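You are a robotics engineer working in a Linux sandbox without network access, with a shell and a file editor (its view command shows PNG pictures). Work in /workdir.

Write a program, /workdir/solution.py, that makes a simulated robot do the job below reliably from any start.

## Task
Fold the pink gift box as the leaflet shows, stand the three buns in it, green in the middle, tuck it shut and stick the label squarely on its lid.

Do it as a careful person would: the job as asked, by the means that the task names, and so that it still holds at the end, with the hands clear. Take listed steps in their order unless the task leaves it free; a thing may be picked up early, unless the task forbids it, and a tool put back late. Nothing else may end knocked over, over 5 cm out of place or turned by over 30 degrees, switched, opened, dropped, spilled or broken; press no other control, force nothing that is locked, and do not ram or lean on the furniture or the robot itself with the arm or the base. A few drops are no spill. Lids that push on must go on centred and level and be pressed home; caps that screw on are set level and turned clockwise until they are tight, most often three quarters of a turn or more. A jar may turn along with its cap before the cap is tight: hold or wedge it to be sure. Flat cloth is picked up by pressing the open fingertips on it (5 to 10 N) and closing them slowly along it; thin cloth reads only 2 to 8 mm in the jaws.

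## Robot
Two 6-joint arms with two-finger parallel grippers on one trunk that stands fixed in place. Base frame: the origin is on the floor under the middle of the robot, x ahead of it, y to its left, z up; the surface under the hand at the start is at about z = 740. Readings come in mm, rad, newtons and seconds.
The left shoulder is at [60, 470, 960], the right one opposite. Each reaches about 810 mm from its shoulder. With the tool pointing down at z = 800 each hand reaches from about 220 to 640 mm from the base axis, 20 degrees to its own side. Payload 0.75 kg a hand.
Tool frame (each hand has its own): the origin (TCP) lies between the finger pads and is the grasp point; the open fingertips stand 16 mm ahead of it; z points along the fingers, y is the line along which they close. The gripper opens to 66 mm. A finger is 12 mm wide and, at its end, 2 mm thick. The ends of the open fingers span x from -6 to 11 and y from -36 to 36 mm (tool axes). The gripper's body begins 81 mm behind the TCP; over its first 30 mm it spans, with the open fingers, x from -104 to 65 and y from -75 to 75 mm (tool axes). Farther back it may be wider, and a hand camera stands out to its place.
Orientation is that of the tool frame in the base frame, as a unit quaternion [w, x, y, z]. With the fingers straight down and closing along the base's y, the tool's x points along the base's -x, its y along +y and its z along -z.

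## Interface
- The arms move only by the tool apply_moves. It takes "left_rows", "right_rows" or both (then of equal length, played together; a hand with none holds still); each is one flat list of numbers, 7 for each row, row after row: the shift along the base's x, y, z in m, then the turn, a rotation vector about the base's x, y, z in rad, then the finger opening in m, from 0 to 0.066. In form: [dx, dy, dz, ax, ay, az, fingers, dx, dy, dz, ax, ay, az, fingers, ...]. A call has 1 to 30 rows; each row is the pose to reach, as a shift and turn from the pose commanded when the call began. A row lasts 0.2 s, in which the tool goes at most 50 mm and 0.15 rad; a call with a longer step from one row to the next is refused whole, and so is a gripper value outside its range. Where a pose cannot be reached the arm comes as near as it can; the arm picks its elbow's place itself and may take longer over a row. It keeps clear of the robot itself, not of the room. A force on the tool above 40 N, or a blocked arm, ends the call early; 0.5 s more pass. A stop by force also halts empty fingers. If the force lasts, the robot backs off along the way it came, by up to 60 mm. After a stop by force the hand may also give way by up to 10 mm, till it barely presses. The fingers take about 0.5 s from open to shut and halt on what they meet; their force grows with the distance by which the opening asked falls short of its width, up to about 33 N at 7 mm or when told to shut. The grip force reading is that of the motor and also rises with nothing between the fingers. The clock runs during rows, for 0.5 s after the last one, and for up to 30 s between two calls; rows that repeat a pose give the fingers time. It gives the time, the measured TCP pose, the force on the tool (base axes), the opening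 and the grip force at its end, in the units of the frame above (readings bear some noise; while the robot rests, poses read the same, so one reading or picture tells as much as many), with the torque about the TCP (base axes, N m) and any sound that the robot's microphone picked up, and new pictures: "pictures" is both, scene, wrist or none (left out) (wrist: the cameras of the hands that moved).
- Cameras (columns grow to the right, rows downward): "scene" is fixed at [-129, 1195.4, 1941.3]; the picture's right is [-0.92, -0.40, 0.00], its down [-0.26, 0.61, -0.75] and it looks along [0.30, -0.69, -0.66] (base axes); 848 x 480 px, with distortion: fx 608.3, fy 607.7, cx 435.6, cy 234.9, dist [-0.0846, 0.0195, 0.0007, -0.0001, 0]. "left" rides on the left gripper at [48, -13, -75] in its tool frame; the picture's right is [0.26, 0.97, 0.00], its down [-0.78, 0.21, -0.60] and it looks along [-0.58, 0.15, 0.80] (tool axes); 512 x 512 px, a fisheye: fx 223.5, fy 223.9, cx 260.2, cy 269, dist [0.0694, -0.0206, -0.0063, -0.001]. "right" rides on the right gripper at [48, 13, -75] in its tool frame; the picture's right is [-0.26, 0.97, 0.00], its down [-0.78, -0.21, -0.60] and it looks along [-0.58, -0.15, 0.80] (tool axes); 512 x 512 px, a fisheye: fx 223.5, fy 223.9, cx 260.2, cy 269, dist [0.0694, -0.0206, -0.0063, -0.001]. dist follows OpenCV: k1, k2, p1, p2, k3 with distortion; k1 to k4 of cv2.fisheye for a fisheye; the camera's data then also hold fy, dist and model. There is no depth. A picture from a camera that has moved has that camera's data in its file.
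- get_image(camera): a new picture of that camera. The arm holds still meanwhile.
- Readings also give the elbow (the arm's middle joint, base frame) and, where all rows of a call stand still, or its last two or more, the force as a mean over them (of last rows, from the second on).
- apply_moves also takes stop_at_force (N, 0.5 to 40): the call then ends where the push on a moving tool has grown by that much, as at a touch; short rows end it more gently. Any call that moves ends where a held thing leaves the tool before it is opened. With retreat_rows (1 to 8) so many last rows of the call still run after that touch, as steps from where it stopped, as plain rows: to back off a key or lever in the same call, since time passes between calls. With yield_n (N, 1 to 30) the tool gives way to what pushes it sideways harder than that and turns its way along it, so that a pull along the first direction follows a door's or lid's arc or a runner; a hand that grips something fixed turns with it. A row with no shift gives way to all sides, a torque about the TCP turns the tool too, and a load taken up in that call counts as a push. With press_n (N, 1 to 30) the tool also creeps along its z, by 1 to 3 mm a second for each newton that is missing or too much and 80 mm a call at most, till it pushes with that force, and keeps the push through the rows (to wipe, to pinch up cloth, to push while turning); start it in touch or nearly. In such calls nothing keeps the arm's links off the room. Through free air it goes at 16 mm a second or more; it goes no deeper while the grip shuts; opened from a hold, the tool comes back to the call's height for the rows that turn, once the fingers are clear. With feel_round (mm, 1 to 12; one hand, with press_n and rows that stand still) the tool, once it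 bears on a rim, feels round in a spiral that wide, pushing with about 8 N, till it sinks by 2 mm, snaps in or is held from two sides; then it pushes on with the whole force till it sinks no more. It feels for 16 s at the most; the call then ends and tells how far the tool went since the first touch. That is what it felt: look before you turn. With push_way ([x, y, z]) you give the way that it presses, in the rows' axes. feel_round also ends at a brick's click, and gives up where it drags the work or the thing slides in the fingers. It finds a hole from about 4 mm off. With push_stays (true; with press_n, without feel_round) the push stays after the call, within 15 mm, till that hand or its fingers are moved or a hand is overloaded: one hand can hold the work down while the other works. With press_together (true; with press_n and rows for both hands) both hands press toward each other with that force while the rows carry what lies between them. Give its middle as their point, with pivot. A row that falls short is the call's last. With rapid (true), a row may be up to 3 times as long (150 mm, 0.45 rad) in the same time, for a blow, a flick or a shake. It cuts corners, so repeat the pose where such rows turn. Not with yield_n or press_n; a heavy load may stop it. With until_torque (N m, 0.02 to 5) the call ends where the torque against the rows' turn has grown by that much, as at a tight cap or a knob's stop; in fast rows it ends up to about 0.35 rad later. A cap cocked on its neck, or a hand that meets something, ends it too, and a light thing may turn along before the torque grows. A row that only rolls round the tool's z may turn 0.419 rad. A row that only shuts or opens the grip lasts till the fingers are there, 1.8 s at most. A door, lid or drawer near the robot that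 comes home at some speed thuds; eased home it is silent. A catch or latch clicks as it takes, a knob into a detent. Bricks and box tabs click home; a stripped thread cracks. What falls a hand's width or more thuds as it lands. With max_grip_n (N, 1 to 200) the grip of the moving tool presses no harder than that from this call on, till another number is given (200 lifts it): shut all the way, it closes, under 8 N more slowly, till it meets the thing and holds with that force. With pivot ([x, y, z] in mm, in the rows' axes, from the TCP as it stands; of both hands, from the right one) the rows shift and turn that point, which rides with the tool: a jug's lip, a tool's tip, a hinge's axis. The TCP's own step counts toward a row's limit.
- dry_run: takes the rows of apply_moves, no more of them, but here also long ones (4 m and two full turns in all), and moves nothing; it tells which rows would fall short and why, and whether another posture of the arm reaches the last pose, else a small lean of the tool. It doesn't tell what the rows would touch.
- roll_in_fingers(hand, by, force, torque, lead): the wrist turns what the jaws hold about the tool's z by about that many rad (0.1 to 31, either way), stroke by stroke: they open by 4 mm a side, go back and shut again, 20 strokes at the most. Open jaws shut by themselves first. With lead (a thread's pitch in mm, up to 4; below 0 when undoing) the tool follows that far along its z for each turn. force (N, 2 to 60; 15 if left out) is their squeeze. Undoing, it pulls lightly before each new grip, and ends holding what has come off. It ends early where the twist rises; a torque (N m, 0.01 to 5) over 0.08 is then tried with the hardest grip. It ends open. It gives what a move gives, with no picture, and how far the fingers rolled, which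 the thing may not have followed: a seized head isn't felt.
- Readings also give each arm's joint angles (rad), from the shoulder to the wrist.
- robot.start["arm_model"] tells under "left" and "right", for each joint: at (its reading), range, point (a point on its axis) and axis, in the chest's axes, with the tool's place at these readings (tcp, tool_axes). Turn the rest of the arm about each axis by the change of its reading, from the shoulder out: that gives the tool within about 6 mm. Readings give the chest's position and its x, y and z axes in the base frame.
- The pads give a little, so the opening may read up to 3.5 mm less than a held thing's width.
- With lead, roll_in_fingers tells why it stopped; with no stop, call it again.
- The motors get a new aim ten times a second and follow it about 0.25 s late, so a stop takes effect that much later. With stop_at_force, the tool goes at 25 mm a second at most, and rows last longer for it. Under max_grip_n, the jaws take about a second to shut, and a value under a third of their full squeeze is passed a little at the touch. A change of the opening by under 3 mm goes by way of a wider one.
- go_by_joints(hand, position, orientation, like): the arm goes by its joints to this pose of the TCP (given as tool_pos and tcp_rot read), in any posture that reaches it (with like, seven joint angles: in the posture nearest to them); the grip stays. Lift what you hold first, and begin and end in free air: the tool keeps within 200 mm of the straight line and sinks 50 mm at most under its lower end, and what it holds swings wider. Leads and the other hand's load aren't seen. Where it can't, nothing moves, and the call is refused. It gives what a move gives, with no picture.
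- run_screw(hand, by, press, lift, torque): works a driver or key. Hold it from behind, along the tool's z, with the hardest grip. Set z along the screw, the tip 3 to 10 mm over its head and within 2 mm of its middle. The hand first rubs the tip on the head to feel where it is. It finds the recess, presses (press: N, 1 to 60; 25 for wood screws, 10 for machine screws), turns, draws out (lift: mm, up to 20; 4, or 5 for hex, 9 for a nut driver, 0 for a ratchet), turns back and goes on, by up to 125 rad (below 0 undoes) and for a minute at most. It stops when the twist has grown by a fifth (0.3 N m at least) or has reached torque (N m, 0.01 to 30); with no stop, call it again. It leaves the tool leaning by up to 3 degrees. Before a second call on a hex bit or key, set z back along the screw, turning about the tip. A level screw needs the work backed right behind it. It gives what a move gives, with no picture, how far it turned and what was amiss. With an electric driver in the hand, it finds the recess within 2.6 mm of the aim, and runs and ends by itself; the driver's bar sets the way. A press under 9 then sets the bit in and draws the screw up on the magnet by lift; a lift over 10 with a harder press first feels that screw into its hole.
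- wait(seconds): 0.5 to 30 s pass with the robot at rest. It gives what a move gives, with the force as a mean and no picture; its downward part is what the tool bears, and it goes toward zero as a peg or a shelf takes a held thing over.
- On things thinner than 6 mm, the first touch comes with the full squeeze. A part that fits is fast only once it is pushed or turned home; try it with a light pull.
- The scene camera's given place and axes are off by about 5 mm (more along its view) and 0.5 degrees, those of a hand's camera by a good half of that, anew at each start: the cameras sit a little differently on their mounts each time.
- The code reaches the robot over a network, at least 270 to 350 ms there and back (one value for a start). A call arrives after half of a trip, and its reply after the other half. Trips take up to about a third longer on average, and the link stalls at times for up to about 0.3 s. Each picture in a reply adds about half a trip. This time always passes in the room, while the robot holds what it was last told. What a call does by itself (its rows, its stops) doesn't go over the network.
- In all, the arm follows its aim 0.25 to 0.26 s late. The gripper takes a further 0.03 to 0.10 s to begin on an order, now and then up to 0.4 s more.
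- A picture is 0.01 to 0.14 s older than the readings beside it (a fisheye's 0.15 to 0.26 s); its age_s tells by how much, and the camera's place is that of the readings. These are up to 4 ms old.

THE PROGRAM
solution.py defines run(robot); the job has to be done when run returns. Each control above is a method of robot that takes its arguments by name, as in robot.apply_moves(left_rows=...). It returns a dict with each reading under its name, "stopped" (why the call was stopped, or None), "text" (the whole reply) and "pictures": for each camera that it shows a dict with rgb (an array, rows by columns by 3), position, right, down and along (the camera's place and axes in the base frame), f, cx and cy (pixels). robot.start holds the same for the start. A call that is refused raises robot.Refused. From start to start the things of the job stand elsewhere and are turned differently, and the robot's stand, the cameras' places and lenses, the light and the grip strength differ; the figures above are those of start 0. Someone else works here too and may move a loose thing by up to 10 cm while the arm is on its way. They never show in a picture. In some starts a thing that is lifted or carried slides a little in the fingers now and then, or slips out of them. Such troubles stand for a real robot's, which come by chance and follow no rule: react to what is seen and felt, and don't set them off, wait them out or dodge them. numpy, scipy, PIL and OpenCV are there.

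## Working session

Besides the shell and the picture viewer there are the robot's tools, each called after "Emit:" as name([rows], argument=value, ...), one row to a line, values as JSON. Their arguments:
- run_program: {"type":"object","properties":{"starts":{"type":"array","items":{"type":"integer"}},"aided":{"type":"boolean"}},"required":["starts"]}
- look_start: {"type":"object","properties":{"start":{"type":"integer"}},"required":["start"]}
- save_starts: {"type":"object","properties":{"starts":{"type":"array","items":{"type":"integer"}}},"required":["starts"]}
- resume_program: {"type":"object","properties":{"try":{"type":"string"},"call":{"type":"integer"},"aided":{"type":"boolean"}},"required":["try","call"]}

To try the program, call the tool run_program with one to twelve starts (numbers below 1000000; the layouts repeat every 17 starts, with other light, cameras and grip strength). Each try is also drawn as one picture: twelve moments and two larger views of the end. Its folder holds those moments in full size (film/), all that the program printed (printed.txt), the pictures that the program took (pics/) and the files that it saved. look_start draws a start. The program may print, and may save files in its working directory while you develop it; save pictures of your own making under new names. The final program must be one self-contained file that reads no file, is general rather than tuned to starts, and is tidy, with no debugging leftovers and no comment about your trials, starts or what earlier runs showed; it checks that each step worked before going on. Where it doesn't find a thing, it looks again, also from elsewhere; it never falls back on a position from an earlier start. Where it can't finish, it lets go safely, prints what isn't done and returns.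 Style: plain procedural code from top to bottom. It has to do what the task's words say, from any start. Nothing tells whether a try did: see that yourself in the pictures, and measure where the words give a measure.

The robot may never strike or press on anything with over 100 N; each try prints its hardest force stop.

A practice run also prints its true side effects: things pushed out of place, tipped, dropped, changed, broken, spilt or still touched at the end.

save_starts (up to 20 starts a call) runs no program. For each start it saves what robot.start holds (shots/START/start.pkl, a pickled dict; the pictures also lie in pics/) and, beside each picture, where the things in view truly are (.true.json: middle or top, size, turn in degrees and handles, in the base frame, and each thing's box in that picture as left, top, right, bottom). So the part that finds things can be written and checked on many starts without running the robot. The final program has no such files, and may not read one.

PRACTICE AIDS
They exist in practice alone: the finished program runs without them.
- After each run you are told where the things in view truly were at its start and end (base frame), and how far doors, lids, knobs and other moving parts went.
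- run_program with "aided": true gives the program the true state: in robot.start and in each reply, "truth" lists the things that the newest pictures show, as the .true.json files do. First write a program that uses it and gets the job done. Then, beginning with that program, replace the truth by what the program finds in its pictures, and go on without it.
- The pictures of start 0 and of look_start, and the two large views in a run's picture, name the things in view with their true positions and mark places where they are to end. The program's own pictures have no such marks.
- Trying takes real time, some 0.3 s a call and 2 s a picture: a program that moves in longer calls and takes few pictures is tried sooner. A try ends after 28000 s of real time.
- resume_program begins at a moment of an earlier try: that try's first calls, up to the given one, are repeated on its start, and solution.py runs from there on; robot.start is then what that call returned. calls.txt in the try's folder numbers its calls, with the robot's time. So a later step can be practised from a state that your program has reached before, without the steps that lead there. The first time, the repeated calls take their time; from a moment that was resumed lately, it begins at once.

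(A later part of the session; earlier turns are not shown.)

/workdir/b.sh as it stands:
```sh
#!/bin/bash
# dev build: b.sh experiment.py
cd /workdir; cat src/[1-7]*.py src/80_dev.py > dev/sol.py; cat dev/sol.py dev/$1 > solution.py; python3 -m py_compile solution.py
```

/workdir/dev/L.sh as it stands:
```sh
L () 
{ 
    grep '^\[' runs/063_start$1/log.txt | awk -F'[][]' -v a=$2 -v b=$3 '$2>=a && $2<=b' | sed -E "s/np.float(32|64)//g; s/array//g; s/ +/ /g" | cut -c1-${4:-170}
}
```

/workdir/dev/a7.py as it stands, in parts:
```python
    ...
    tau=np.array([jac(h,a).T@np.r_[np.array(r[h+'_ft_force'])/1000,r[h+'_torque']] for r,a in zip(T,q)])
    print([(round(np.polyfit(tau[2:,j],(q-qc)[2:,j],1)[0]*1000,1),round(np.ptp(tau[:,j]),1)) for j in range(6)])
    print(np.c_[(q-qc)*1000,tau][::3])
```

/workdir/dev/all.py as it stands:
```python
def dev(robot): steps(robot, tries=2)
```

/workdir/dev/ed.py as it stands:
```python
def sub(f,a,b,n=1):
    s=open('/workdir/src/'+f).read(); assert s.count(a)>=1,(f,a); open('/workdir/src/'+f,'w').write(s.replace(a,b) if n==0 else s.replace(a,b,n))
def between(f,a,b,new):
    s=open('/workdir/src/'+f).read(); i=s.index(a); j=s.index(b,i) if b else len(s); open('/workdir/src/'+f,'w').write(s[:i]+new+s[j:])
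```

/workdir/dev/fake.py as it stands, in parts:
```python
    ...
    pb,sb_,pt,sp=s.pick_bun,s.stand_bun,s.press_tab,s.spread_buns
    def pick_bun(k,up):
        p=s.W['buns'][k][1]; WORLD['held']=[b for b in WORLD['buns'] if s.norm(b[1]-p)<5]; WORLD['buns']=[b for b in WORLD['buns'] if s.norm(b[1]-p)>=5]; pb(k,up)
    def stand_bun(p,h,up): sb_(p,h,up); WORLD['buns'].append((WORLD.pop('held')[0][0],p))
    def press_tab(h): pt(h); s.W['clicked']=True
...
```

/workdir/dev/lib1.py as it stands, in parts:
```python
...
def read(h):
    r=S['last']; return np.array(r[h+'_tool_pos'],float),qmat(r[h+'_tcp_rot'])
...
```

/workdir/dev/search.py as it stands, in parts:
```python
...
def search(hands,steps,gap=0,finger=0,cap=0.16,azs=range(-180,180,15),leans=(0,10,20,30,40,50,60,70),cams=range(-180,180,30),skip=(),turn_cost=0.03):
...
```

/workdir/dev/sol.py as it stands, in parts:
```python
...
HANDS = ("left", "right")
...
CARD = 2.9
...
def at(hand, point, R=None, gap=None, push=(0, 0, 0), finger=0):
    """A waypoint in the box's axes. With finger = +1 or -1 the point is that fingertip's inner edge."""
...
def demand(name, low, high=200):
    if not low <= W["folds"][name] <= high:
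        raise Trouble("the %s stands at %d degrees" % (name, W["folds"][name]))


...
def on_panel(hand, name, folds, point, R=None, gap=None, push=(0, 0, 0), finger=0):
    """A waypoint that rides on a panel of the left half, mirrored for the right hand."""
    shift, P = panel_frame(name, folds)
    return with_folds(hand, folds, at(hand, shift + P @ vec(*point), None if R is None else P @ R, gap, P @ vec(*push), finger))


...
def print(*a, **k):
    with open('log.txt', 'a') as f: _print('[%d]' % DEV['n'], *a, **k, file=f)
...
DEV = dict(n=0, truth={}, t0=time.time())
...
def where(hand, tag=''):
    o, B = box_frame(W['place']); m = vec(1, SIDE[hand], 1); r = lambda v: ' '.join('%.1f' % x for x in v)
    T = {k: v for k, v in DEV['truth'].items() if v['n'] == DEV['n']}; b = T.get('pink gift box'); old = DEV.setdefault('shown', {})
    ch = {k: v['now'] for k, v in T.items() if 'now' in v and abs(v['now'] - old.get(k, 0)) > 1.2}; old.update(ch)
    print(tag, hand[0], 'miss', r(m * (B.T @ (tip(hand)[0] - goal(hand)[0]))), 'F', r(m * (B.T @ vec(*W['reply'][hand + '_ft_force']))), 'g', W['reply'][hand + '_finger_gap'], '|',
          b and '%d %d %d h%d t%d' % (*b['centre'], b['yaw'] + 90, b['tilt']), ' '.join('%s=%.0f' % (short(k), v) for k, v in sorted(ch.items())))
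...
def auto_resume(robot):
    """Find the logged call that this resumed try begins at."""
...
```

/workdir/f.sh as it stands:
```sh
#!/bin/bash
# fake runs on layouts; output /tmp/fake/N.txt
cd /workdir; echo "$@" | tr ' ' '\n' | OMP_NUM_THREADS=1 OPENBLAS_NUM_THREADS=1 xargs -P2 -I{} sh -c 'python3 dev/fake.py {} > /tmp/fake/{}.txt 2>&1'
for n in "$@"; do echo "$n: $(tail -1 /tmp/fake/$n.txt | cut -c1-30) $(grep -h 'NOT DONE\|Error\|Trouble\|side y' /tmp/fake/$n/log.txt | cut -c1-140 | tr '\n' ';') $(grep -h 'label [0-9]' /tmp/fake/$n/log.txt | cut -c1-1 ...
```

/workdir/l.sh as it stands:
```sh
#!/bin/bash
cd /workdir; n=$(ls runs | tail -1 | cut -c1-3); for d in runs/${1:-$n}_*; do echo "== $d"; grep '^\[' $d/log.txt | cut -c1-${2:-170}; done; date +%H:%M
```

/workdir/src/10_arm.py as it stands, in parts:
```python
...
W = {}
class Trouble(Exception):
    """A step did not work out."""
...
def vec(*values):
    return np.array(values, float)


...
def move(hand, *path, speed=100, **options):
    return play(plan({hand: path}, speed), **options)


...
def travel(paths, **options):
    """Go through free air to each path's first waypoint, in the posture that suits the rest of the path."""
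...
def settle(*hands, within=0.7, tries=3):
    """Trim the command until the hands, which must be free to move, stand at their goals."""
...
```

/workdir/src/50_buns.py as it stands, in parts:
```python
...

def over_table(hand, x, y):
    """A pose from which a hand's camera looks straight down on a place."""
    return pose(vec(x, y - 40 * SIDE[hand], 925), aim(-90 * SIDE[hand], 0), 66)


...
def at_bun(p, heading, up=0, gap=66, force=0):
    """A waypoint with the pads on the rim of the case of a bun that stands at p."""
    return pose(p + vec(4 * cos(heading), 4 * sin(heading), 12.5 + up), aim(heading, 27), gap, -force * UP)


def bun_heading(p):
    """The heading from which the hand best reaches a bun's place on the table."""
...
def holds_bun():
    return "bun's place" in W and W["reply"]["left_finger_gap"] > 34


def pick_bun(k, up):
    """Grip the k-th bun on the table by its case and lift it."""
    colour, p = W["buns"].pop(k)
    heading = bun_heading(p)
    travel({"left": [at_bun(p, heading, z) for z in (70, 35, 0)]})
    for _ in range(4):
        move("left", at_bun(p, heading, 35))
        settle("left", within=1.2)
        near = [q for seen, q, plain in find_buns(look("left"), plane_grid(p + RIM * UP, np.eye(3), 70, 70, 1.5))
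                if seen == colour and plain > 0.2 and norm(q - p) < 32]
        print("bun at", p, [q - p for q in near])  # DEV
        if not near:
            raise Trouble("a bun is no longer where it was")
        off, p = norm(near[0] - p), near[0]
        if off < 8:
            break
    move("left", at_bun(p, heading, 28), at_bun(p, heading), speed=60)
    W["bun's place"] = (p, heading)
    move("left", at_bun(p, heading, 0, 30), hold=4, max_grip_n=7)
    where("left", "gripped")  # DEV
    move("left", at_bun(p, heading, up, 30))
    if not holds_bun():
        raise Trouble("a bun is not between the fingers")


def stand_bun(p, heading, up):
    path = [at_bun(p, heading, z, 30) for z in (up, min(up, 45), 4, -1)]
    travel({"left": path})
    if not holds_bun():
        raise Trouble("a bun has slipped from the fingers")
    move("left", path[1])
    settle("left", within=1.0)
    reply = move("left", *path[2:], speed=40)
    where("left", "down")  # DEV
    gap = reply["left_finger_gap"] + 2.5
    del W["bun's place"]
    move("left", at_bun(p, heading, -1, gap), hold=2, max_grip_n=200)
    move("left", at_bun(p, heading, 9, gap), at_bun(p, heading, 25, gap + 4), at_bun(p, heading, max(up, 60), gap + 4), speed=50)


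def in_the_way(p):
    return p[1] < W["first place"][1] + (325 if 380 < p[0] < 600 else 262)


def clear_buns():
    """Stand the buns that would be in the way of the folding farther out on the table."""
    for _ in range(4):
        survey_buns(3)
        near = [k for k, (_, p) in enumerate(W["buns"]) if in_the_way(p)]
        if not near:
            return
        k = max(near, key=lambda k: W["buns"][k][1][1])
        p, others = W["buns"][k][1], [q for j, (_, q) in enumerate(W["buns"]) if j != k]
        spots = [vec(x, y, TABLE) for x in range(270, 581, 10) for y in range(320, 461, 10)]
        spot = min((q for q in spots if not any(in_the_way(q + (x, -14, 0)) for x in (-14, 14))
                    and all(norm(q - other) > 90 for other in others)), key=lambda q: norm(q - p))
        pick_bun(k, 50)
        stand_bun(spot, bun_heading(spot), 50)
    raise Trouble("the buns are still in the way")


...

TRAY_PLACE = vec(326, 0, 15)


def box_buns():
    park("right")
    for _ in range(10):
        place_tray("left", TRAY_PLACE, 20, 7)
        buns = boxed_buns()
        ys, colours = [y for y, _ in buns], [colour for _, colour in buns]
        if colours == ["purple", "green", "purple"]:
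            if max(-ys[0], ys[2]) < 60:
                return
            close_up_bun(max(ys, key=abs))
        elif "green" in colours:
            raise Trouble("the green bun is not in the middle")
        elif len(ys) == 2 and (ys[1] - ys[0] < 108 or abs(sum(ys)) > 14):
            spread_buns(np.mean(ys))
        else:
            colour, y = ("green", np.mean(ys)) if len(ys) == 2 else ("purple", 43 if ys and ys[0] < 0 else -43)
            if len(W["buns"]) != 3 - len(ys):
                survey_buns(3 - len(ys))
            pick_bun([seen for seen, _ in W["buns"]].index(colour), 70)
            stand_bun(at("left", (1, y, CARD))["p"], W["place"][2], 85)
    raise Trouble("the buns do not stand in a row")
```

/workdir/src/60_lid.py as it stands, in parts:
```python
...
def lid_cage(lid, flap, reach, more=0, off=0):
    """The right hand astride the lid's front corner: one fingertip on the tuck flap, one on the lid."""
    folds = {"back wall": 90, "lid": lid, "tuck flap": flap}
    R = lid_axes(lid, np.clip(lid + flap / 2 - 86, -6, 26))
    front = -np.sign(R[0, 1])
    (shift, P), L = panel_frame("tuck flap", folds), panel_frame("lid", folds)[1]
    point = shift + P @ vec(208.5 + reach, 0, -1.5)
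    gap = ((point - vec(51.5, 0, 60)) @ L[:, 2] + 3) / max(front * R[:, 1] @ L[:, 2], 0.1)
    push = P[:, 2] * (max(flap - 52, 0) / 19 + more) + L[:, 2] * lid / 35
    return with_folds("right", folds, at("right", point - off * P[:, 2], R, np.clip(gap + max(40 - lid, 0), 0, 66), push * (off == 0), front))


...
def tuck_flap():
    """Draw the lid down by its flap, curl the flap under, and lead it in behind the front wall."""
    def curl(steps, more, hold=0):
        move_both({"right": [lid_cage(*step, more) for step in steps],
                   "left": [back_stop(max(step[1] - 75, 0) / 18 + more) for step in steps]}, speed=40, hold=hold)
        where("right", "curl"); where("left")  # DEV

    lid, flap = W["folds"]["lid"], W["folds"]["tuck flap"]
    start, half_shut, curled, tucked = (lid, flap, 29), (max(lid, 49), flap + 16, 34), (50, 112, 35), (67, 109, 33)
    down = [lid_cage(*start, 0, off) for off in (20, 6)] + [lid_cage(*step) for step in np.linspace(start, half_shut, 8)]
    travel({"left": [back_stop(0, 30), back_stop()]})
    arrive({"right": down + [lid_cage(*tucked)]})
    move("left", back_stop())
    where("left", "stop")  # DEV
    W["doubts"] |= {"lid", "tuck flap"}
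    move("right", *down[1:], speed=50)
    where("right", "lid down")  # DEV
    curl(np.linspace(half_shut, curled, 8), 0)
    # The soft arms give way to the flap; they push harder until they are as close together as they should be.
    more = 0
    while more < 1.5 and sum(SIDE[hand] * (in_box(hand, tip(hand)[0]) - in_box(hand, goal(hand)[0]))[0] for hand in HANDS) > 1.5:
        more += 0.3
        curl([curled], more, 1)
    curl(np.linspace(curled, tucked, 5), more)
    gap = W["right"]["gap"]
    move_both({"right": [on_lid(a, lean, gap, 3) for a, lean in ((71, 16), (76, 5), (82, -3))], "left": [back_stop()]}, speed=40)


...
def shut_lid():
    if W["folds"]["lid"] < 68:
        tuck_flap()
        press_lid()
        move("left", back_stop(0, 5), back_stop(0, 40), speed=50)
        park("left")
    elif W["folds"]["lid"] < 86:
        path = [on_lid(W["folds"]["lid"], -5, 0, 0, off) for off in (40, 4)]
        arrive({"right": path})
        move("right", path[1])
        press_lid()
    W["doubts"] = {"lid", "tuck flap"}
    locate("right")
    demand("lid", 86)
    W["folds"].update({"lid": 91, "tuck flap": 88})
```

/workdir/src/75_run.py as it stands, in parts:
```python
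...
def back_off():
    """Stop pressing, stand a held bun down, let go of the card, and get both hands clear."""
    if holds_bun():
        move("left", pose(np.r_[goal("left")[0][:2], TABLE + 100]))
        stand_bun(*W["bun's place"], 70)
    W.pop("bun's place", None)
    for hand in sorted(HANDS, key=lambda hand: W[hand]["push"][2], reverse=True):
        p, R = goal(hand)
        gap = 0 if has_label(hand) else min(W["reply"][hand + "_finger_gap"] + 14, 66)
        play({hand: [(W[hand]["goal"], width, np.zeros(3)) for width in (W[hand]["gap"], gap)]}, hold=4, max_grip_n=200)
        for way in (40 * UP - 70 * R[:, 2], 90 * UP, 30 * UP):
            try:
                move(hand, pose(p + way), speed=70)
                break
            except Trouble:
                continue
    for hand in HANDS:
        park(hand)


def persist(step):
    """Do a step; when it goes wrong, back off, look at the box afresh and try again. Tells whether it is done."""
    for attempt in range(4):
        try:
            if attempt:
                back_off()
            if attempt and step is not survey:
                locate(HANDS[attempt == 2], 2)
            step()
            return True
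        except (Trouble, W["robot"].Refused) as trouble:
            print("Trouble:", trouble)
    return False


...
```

```bash
cd /workdir && ./l.sh "" 150
```

```text
== runs/064_start7
[391] resumed 063_start7 391
[397] stop l miss 2.1 -0.4 0.3 F 0.5 -0.2 1.6 g 0.0 | 351 3 741 h17 t0 BW=90 FW=87 LBE=89 LIW=88 LLW=88 LOW=90 LWT=91 RBE=89 RLW=87 TF=48
[398] lid down r miss -4.6 -1.4 0.3 F -1.4 0.8 3.5 g 55.0 | 343 2 741 h15 t0 L=47 RWT=82 TF=67
[399] curl r miss -1.0 -0.1 1.3 F -0.1 -4.0 3.0 g 42.7 | 354 5 741 h16 t0 L=52 TF=105
[399]  l miss 2.1 -0.2 0.5 F 4.1 -0.2 -0.7 g 0.0 | 354 5 741 h16 t0 
[400] curl r miss -0.9 -0.1 1.2 F -0.0 -3.5 1.6 g 42.6 | 354 5 741 h16 t0 
[400]  l miss 2.0 0.3 0.9 F 2.1 2.4 -0.2 g 0.0 | 354 5 741 h16 t0 
[401] curl r miss -0.8 -0.2 1.5 F -1.5 -3.0 3.2 g 42.6 | 354 5 741 h16 t0 
[401]  l miss 1.9 0.3 0.9 F 4.8 -0.4 0.7 g 0.0 | 354 5 741 h16 t0 
[402] curl r miss 0.1 -0.3 1.9 F -0.0 -3.4 3.0 g 42.6 | 354 5 741 h16 t0 TF=107
[402]  l miss 1.9 0.3 0.9 F 7.0 -2.5 -1.0 g 0.0 | 354 5 741 h16 t0 
[403] curl r miss 0.5 -0.3 2.0 F -1.0 -3.1 1.8 g 42.6 | 353 5 741 h16 t0 
[403]  l miss 1.4 0.3 1.1 F 4.0 0.2 0.8 g 0.0 | 353 5 741 h16 t0 
[404] curl r miss 9.5 5.1 4.3 F -0.6 -1.1 5.6 g 45.0 | 349 2 741 h18 t0 L=54 TF=126
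[404]  l miss -3.1 -1.1 1.8 F 1.8 2.2 1.0 g 0.0 | 349 2 741 h18 t0 
[406] shut r miss -0.7 0.6 -2.2 F 0.3 -0.4 4.7 g 46.7 | 337 3 741 h17 t0 LLW=89 L=90 RFE=89 RIW=97 RLW=89 TF=89
[413] see r 1 q0.89 [338   1  16] err [ 0.9 -1.   0.1] s1.4 L=82/91~5 TF=88/88~15 RIW=90/97~0
[415] see r 2 q0.90 [337   1  16] err [-0.4 -0.9  0.3] s0.6 L=87/91~2 TF=85/88~1 RIW=90/97~0
[415] MARK tuck call 415 t 1011.0 real 688
[417] label (array([ 318. , -385.4,  815.4]), -10.675)
[419] label 34 (array([ 318.5, -385.2,  815.4]), -10.675)
[424] picked [(array([-111.5, -374.9,  137. ]), np.float64(-26.70408188332478), 58, [848.0, 907.0])]
[426] see l 1 q0.89 [337   1  16] err [-0.6 -0.8 -0.2] s0.6 
[431] held 22.601562044503975 -1.584044362769213 -0.8999999999999999
[442] laid [(array([  3.2, -41.7,  59. ]), np.float64(0.1434812803448544), 3, [797.0, 801.0])]
[452] pressed l miss -0.7 0.3 -3.3 F -0.0 0.6 -2.2 g 66.0 | 334 0 741 h17 t0 ROW=90
[454] label seen (array([  1.7, -42. ,  58.5]), 0.5249999999999999)
[454] end [(array([  3. , -42.6,  59. ]), np.float64(0.1434812803448544), 3, [797.0, 801.0])]
[454] MARK label call 454 t 1091.3 real 758
[461] final l miss -0.5 -0.4 1.1 F -1.9 1.2 -0.8 g 66.0 | None BW=91 FW=86 LFE=89 LIW=88 LOW=90 LWT=91 L=91 RFE=89 RIW=97 RLW=89 ROW=90 RWT=82 TF=88
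[461] real 765
08:20
```

```bash
cd /workdir && python3 - <<'E'
import sys; sys.path.insert(0,'dev')
from ed import *
sub('60_lid.py','@ L[:, 2] + 3) / max','@ L[:, 2] + 3 - max(flap - 85, 0) / 10) / max')
sub('60_lid.py','(50, 112, 35), (67, 109, 33)','(49, 113, 35), (67, 111, 33)')
sub('60_lid.py','while more < 1.5 and','while more < 1 and')
sub('60_lid.py','for hand in HANDS) > 1.5:','for hand in HANDS) > 3:')
sub('60_lid.py','curled, 8), 0)','curled, 8), 0.3)')
sub('60_lid.py','    more = 0\n','    more = 0.3\n')
E
cat > dev/e35.py <<'E'
def dev(robot):
    auto_resume(robot)
    shut_lid()
E
./b.sh e35.py
```

```text
(no output)
```

Emit:
resume_program(try="063_start7", call=392, aided=true)

```text
start 7: the program ran to its end; ended at 1007 s after 20 calls; force stops 0; side effects: none; picture: runs/065_start7/film.png
truly, at the start (base frame, mm): pink gift box middle [336.0, -39.0, 741.0], turned -68.0 degrees; purple cased bun middle [241.0, 274.0, 759.0], turned -85.0 degrees; green cased bun middle [509.0, 221.0, 759.0], turned -39.0 degrees; purple cased bun middle [488.0, 335.0, 759.0], turned 23.0 degrees; order label middle [320.0, -385.0, 815.0], turned -100.0 degrees; pink gift box left inner wall middle [262.0, 143.0, 741.0], turned to -0.0 degrees (shut 90.0, open 0.0); pink gift box left wall top middle [274.0, 114.0, 741.0], turned to -0.0 degrees (shut 90.0, open 0.0); pink gift box front wall middle [262.0, -69.0, 741.0], turned to 0.0 degrees (shut 90.0, open 0.0); pink gift box left back ear middle [363.0, 105.0, 741.0], turned to 0.0 degrees (shut 90.0, open 0.0); pink gift box left outer wall middle [286.0, 84.0, 741.0], turned to -0.0 degrees (shut 90.0, open 0.0); pink gift box left front ear middle [217.0, 45.0, 741.0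], turned to -0.0 degrees (shut 90.0, open 0.0); pink gift box left lid wing middle [441.0, 126.0, 741.0], turned to 0.0 degrees (shut 90.0, open 0.0); pink gift box back wall middle [411.0, -8.0, 741.0], turned to -0.0 degrees (shut 90.0, open 0.0); pink gift box right front ear middle [309.0, -182.0, 741.0], turned to -0.0 degrees (shut 90.0, open 0.0); pink gift box right outer wall middle [386.0, -161.0, 741.0], turned to -0.0 degrees (shut 90.0, open 0.0); pink gift box right wall top middle [399.0, -191.0, 741.0], turned to -0.0 degrees (shut 90.0, open 0.0)
truly, at the end (base frame, mm): pink gift box middle [347.0, 0.0, 741.0], turned -75.0 degrees; purple cased bun middle [329.0, 59.0, 762.0], turned 77.0 degrees; green cased bun middle [347.0, 0.0, 762.0], turned -21.0 degrees; purple cased bun middle [363.0, -60.0, 762.0], turned 27.0 degrees; order label middle [320.0, -385.0, 815.0], turned -100.0 degrees; pink gift box right wall top middle [373.0, -97.0, 800.0], turned to 82.0 degrees (shut 90.0, open 0.0); pink gift box right front ear middle [343.0, -105.0, 771.0], turned to 89.4 degrees (shut 90.0, open 0.0); pink gift box right lid wing middle [372.0, -89.0, 776.0], turned to 89.0 degrees (shut 90.0, open 0.0); pink gift box right outer wall middle [374.0, -100.0, 771.0], turned to 89.6 degrees (shut 90.0, open 0.0); pink gift box right inner wall middle [372.0, -93.0, 772.0], turned to 97.2 degrees (shut 90.0, open 0.0); pink gift box lid middle [347.0, 0.0, 797.0], turned to 91.3 degrees (shut 90.0, open 0.0); pink gift box front wall middle [295.0, -14.0, 770.0], turned to 84.9 degrees (shut 90.0, open 0.0); pink gift box tuck flap middle [299.0, -13.0, 769.0], turned to 88.1 degrees (shut 90.0, open 0.0); pink gift box back wall middle [396.0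, 13.0, 771.0], turned to 91.3 degrees (shut 90.0, open 0.0); pink gift box left wall top middle [320.0, 97.0, 799.0], turned to 91.2 degrees (shut 90.0, open 0.0); pink gift box left lid wing middle [323.0, 89.0, 776.0], turned to 88.9 degrees (shut 90.0, open 0.0)
truly, parts that move: pink gift box left inner wall turns from 90 (shut) to 0 (open) degrees: -0 at the start, -0 to 88 on the way, 88 at the end; pink gift box left wall top turns from 90 (shut) to 0 (open) degrees: -0 at the start, -0 to 91.4 on the way, 91.2 at the end; pink gift box front wall turns from 90 (shut) to 0 (open) degrees: 0 at the start, 0 to 86.7 on the way, 84.9 at the end; pink gift box left back ear turns from 90 (shut) to 0 (open) degrees: 0 at the start, 0 to 0 on the way, 0 at the end; pink gift box left outer wall turns from 90 (shut) to 0 (open) degrees: -0 at the start, -0 to 89.5 on the way, 89.5 at the end; pink gift box left front ear turns from 90 (shut) to 0 (open) degrees: -0 at the start, -0 to 89.4 on the way, 89.4 at the end; pink gift box left lid wing turns from 90 (shut) to 0 (open) degrees: 0 at the start, 0 to 88.9 on the way, 88.9 at the end; pink gift box back wall turns from 90 (shut) to 0 (open) degrees: -0 at the start, -0 to 91.3 on the way, 91.3 at the end
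demand:1032 < shut_lid:1898 < dev:2250 < run:2158 Trouble('the lid stands at 83 degrees')
```

```bash
cd /workdir && ./l.sh "" 120
```

```text
== runs/065_start7
[391] resumed 063_start7 391
[397] stop l miss 1.4 -0.0 1.1 F 0.5 -0.2 1.6 g 0.0 | 351 3 741 h17 t0 BW=90 FW=87 LFE=89 LLW=88 LOW=90 LWT=91 RIW=97 RL
[398] lid down r miss -4.3 -1.8 1.4 F -0.7 1.4 4.2 g 55.3 | 339 0 741 h15 t0 L=45 TF=74
[399] curl r miss -0.6 0.3 2.6 F -1.4 -2.6 3.6 g 38.6 | 353 3 741 h15 t0 L=51 TF=110
[399]  l miss 0.7 0.2 1.4 F 1.9 3.1 -0.3 g 0.0 | 353 3 741 h15 t0 
[400] curl r miss 5.0 1.8 3.6 F -2.2 -1.0 5.3 g 40.0 | 351 2 741 h15 t0 L=61 RFE=89 TF=122
[400]  l miss -1.1 -0.1 1.8 F 1.6 1.8 0.2 g 0.0 | 351 2 741 h15 t0 
[402] shut r miss -0.1 2.7 -3.5 F -1.7 1.8 5.6 g 43.2 | 347 0 741 h15 t0 FW=85 LLW=89 L=91 RLW=89 TF=88
[409] see r 1 q0.88 [345  -3  15] err [-2.1 -1.7 -0. ] s1.8 L=82/91~3 TF=92/88~15 RIW=90/97~0
[411] see r 2 q0.85 [347  -2  15] err [-0.8 -1.   0.1] s0.6 L=84/91~2 TF=85/88~1 RIW=90/97~0
[411] demand:1032 < shut_lid:1898 < dev:2250 < run:2158 Trouble('the lid stands at 83 degrees')
[411] real 42
08:21
```

```bash
cd /workdir && python3 - <<'E'
import sys; sys.path.insert(0,'dev')
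from ed import *
sub('60_lid.py','elif W["folds"]["lid"] < 86:','elif W["folds"]["lid"] < 78:')
sub('60_lid.py','demand("lid", 86)','demand("lid", 78)')
sub('75_run.py','range(4)','range(6)')
sub('10_arm.py','''loose = re.search(r"row (\\d+).*held thing left", why)''','''loose = "bun's place" not in W and re.search(r"row (\\d+).*held thing left", why)''')
sub('50_buns.py','def pick_bun(k, up):','def pick_bun(k):')
sub('50_buns.py','''    move("left", at_bun(p, heading, up, 30))''','''    move("left", at_bun(p, heading, CARRY, 30), hold=1)''')
sub('50_buns.py','''def over_table''','''CARRY = 14
TRAY_PLACE = vec(326, 0, 15)


def over_table''')
sub('50_buns.py','''TRAY_PLACE = vec(326, 0, 15)


def box_buns''','''def box_buns''')
between('50_buns.py','def stand_bun','def in_the_way','''def stand_bun(p, heading, way=(), up=CARRY):
    """Carry the held bun by a way to above p, and stand it there."""
    path = [*way] + [at_bun(p, heading, z, 30) for z in (up, 4, -1)]
    travel({"left": path})
    move("left", *path[:-2], speed=110)
    settle("left", within=1.0 if up > 30 else 4.0, tries=2)
    if not holds_bun():
        raise Trouble("a bun has slipped from the fingers")
    move("left", *path[-2:], speed=50)
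    where("left", "down")  # DEV
    del W["bun's place"]
    move("left", at_bun(p, heading, -1, 56), hold=2, max_grip_n=200)
    move("left", at_bun(p, heading, 9, 56), at_bun(p, heading, 25, 60), at_bun(p, heading, 85 if way else 60, 60), speed=50)


def box_bun(y, up):
    """Bring the held bun low over the table, lift it just over the side wall, and stand it at y in the box."""
    heading = W["place"][2]
    way = [at_bun(at("left", (1, side, CARD))["p"], heading, z, 30) for side, z in ((172, CARRY), (142, 69), (52, 69))]
    stand_bun(at("left", (1, y, CARD))["p"], heading, way + [at_bun(at("left", (1, 43, CARD))["p"], heading, up, 30)], up)


''')
sub('50_buns.py','''        pick_bun(k, 50)
        stand_bun(spot, bun_heading(spot), 50)''','''        pick_bun(k)
        stand_bun(spot, bun_heading(spot))''')
sub('50_buns.py','''.index(colour), 70)
            stand_bun(at("left", (1, y, CARD))["p"], W["place"][2], 85)''','''.index(colour))
            box_bun(y, 50 if ys and max(ys) > -15 else CARRY)''')
sub('75_run.py','''stand_bun(*W["bun's place"], 70)''','''stand_bun(*W["bun's place"])''')
E
sed -i 's/def pick_bun(k,up):/def pick_bun(k):/; s/pb(k,up)/pb(k)/; s/def stand_bun(p,h,up): sb_(p,h,up)/def stand_bun(p,*a): sb_(p,*a)/' dev/fake.py; ./b.sh all.py; ./f.sh 7 11 16 2; for n in 7 11 16 2; do grep -E 'bun' /tmp/fake/$n.txt | grep -v '^\[' | grep -v 'spread\|l bun -\?[0-9] (.* f' | cut -c1-150; grep 'tight travel left' /tmp/fake/$n/log.txt | cut -c1-100; done
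```

```text
7: fake ok 316 calls 885 s [326.  [9] side y [372.  45.   0.]; [291] label 34 
11: fake ok 314 calls 879 s [326.  [9] side y [372.  90.   0.]; [289] label 28 
16: fake ok 312 calls 885 s [326.  [9] side y [372.  80.   0.]; [287] label 46 
2: fake ok 306 calls 861 s [326.  [9] side y [372.  45.   0.]; [280] label 52 
  206 travel:18<stand_bun:3 9 rows: l LLW -0 (6 rail); l plate -4 (8 eye)
  207 stand_bun:4<stand_bun:0 16 rows: l plate -4 (0 eye); l TF -2 (14 cam)
  208 stand_bun:8<stand_bun:0 2 rows: l TF -2 (0 cam); l L 3 (1 cam)
  209 stand_bun:11<stand_bun:0 1 rows: l L 3 (0 cam); l TF -1 (0 cam); l RFE 1 (0 f-); l RWT -2 (0 f-); l RIW -2 (0 f-)
  210 stand_bun:12<stand_bun:0 9 rows: l TF -2 (0 cam); l RWT 2 (0 f-); l RIW 2 (0 f-)
  219 travel:18<stand_bun:3 38 rows: l plate -4 (37 eye)
  221 stand_bun:4<stand_bun:0 13 rows: l plate -4 (0 eye); l TF -2 (11 cam)
  222 stand_bun:8<stand_bun:0 2 rows: l TF -2 (0 cam); l L 3 (1 cam)
  223 stand_bun:11<stand_bun:0 1 rows: l L 3 (0 cam); l TF -1 (0 cam); l LFE 1 (0 f+); l LWT -2 (0 f+); l LIW -2 (0 f+)
  224 stand_bun:12<stand_bun:0 9 rows: l TF -2 (0 cam); l LWT 2 (0 f+); l LIW 2 (0 f+)
  237 travel:18<stand_bun:3 6 rows: l plate -4 (5 eye)
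  238 stand_bun:4<stand_bun:0 12 rows: l plate -4 (0 eye); l TF 3 (9 cam)
  239 stand_bun:8<stand_bun:0 6 rows: l TF -2 (3 cam); l L 3 (5 cam)
  241 stand_bun:12<stand_bun:0 9 rows: l TF -2 (0 cam)
[163] tight travel left (np.float64(-0.42803350126172646), (0, 50, 30)) 0.5293997987425065 41.211498
[205] tight travel left (np.float64(-6.0710936143090475), (0, 0, 0)) 52.07781268735803 -4.3742696160
[218] tight travel left (np.float64(-0.2777209638927616), (0, 0, 40)) 34.366512935136356 -4.37426961
[236] tight travel left (np.float64(-0.10121778167285811), (0, 0, 0)) 58.697892323005306 -4.37426961
  206 travel:18<stand_bun:3 9 rows: l plate -4 (8 eye)
  207 stand_bun:4<stand_bun:0 16 rows: l plate -4 (0 eye); l TF -2 (14 cam)
  208 stand_bun:8<stand_bun:0 2 rows: l TF -2 (0 cam); l L 3 (1 cam)
  209 stand_bun:11<stand_bun:0 1 rows: l L 3 (0 cam); l TF -1 (0 cam); l RFE 1 (0 f-); l RWT -2 (0 f-); l RIW -2 (0 f-)
  210 stand_bun:12<stand_bun:0 9 rows: l TF -2 (0 cam); l RWT 2 (0 f-); l RIW 2 (0 f-)
  218 travel:18<stand_bun:3 6 rows: l plate -4 (5 eye)
  219 stand_bun:4<stand_bun:0 13 rows: l plate -4 (0 eye); l TF -2 (11 cam)
  220 stand_bun:8<stand_bun:0 2 rows: l TF -2 (0 cam); l L 3 (1 cam)
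  221 stand_bun:11<stand_bun:0 1 rows: l L 3 (0 cam); l TF -1 (0 cam); l LFE 1 (0 f+); l LWT -2 (0 f+); l LIW -2 (0 f+)
  222 stand_bun:12<stand_bun:0 9 rows: l TF -2 (0 cam); l LWT 2 (0 f+); l LIW 2 (0 f+)
  235 travel:18<stand_bun:3 16 rows: l plate -4 (15 eye)
  236 stand_bun:4<stand_bun:0 12 rows: l plate -4 (0 eye); l TF 3 (9 cam)
  237 stand_bun:8<stand_bun:0 6 rows: l TF -2 (3 cam); l L 3 (5 cam)
  239 stand_bun:12<stand_bun:0 9 rows: l TF -2 (0 cam)
[163] tight travel left (np.float64(-0.42803350126172646), (0, 50, 30)) 0.5293997987425065 41.211498
[217] tight travel left (np.float64(-3.1853248457426844), (0, 0, 0)) 32.659960501074124 -4.374269616
[234] tight travel left (np.float64(-0.9941081494539503), (0, 0, 40)) 106.21850982943153 -4.37426961
  35 pick_bun:16<pick_bun:1 4 rows: l leaflet -2 (3 f+)
  36 pick_bun:18<pick_bun:1 1 rows: l leaflet -2 (0 f+)
  37 pick_bun:20<pick_bun:1 1 rows: l leaflet 3 (0 f+)
  38 travel:18<stand_bun:3 7 rows: l leaflet 10 (0 f-)
  203 travel:18<stand_bun:3 41 rows: l plate -4 (40 eye)
  205 stand_bun:4<stand_bun:0 16 rows: l plate -4 (0 eye); l TF -2 (14 cam)
  206 stand_bun:8<stand_bun:0 2 rows: l TF -2 (0 cam); l L 3 (1 cam)
  207 stand_bun:11<stand_bun:0 1 rows: l L 3 (0 cam); l TF -1 (0 cam); l RFE 1 (0 f-); l RWT -2 (0 f-); l RIW -2 (0 f-)
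  208 stand_bun:12<stand_bun:0 9 rows: l TF -2 (0 cam); l RWT 2 (0 f-); l RIW 2 (0 f-)
  216 travel:18<stand_bun:3 17 rows: l plate -4 (16 eye)
  217 stand_bun:4<stand_bun:0 13 rows: l plate -4 (0 eye); l TF -2 (11 cam)
  218 stand_bun:8<stand_bun:0 2 rows: l TF -2 (0 cam); l L 3 (1 cam)
  219 stand_bun:11<stand_bun:0 1 rows: l L 3 (0 cam); l TF -1 (0 cam); l LFE 1 (0 f+); l LWT -2 (0 f+); l LIW -2 (0 f+)
  220 stand_bun:12<stand_bun:0 9 rows: l TF -2 (0 cam); l LWT 2 (0 f+); l LIW 2 (0 f+)
  233 travel:18<stand_bun:3 6 rows: l plate -4 (5 eye)
  234 stand_bun:4<stand_bun:0 12 rows: l plate -4 (0 eye); l TF 3 (9 cam)
  235 stand_bun:8<stand_bun:0 6 rows: l TF -2 (3 cam); l L 3 (5 cam)
  237 stand_bun:12<stand_bun:0 9 rows: l TF -2 (0 cam)
[159] tight travel left (np.float64(-0.42803350126172646), (0, 50, 30)) 0.5293997987425065 41.211498
[202] tight travel left (np.float64(-0.35662539923043823), (0, 0, 40)) 34.068885826646834 -4.3742696
[215] tight travel left (np.float64(-0.857496759898595), (0, 0, 40)) 84.01924472876442 -4.3742696160
[232] tight travel left (np.float64(-0.27884829331676997), (0, 0, 0)) 58.69789232300525 -4.374269616
  24 pick_bun:16<pick_bun:1 4 rows: l leaflet 8 (3 f-)
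  25 pick_bun:18<pick_bun:1 1 rows: l leaflet 8 (0 f+)
  195 travel:18<stand_bun:3 14 rows: l plate -4 (13 eye)
  196 stand_bun:4<stand_bun:0 16 rows: l plate -4 (0 eye); l TF -2 (14 cam)
  197 stand_bun:8<stand_bun:0 2 rows: l TF -2 (0 cam); l L 3 (1 cam)
  198 stand_bun:11<stand_bun:0 1 rows: l L 3 (0 cam); l TF -1 (0 cam); l RFE 1 (0 f-); l RWT -2 (0 f-); l RIW -2 (0 f-)
  199 stand_bun:12<stand_bun:0 9 rows: l TF -2 (0 cam); l RWT 2 (0 f-); l RIW 2 (0 f-)
  207 travel:18<stand_bun:3 16 rows: l plate -4 (15 eye)
  208 stand_bun:4<stand_bun:0 13 rows: l plate -4 (0 eye); l TF -2 (11 cam)
  209 stand_bun:8<stand_bun:0 2 rows: l TF -2 (0 cam); l L 3 (1 cam)
  210 stand_bun:11<stand_bun:0 1 rows: l L 3 (0 cam); l TF -1 (0 cam); l LFE 1 (0 f+); l LWT -2 (0 f+); l LIW -2 (0 f+)
  211 stand_bun:12<stand_bun:0 9 rows: l TF -2 (0 cam); l LWT 2 (0 f+); l LIW 2 (0 f+)
  224 travel:18<stand_bun:3 8 rows: l plate -4 (7 eye)
  225 stand_bun:4<stand_bun:0 12 rows: l plate -4 (0 eye); l TF 3 (9 cam)
  226 stand_bun:8<stand_bun:0 6 rows: l TF -2 (3 cam); l L 3 (5 cam)
  228 stand_bun:12<stand_bun:0 9 rows: l TF -2 (0 cam)
[152] tight travel left (np.float64(-0.42803350126172646), (0, 50, 30)) 0.5293997987425065 41.211498
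[194] tight travel left (np.float64(-3.2816381150429947), (0, 0, 0)) 16.000000000000057 -4.374269616
[206] tight travel left (np.float64(-0.7656607259701786), (0, 0, 40)) 74.5 -4.374269616001328
[223] tight travel left (np.float64(2.7692835438908503), (0, 0, 0)) 85.521435321441 -4.3742696160013
```

```bash
cd /workdir && python3 - <<'E'
import sys; sys.path.insert(0,'dev')
from ed import *
between('50_buns.py','    way = [at_bun(at("left", (1, side','def in_the_way','''    way = [at_bun(at("left", (*spot, CARD))["p"], heading, z, 30)
           for spot, z in (((26, 182), CARRY), ((-3, 140), 69), ((-7, 56), 69), ((-7, 43), up))]
    stand_bun(at("left", (1, y, CARD))["p"], heading, way, up)


''')
E
./b.sh all.py; ./f.sh 7 2; for n in 7 2; do grep -E 'stand_bun:[34]' /tmp/fake/$n.txt | cut -c1-150; grep 'tight travel left' /tmp/fake/$n/log.txt | cut -c1-100; done
```

```text
7: fake ok 316 calls 886 s [326.  [9] side y [372.  45.   0.]; [291] label 34 
2: fake ok 306 calls 862 s [326.  [9] side y [372.  45.   0.]; [280] label 52 
  207 stand_bun:4<stand_bun:0 16 rows: l TF -2 (15 cam)
  221 stand_bun:4<stand_bun:0 13 rows: l TF -2 (12 cam)
  238 stand_bun:4<stand_bun:0 13 rows: l TF 3 (12 cam)
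[163] tight travel left (np.float64(-0.42803350126172646), (0, 50, 30)) 0.5293997987425065 41.211498
  196 stand_bun:4<stand_bun:0 16 rows: l TF -2 (15 cam)
  208 stand_bun:4<stand_bun:0 13 rows: l TF -2 (12 cam)
  225 stand_bun:4<stand_bun:0 13 rows: l TF 3 (12 cam)
[152] tight travel left (np.float64(-0.42803350126172646), (0, 50, 30)) 0.5293997987425065 41.211498
```

```bash
cd /workdir && cat > dev/build.py <<'E'
"""Builds the tidy program from src/ into the given path."""
import ast, glob, re, sys
s = ''.join(open(f).read() for f in sorted(glob.glob('/workdir/src/[1-7]*.py')))
s = ''.join(l for l in s.splitlines(True) if not l.rstrip().endswith('# DEV'))
while True:
    c = next((n for n in ast.walk(ast.parse(s)) if isinstance(n, ast.Call) and getattr(n.func, 'id', '') == 'with_folds'), None)
    if not c: break
    s = s.replace(ast.get_source_segment(s, c), ast.get_source_segment(s, c.args[2]))
s = re.sub(r'\n{4,}', '\n\n\n', s).rstrip() + '\n'
open(sys.argv[1], 'w').write(s)
tree = ast.parse(s)
import builtins
loads = {n.id for n in ast.walk(tree) if isinstance(n, ast.Name) and isinstance(n.ctx, ast.Load)}
defs = {n.id for n in ast.walk(tree) if isinstance(n, ast.Name) and isinstance(n.ctx, ast.Store)} | {n.name for n in ast.walk(tree) if isinstance(n, (ast.FunctionDef, ast.ClassDef, ast.ExceptHandler))} | {n.arg for n in ast.walk(tree) if isinstance(n, ast.arg)} | {a.asname or a.name for n in ast.walk(tree) if isinstance(n, (ast.Import, ast.ImportFrom)) for a in n.names}
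print(len(s.splitlines()), 'lines; undefined', loads - defs - set(dir(builtins)), 'unused', defs - loads - {None, '_', 'run'}, 'long', sum(len(l) > 125 for l in s.splitlines()))
E
python3 dev/build.py /tmp/final.py; ./b.sh all.py
```

```text
2085 lines; undefined set() unused {'on_level', 'rx'} long 13
```

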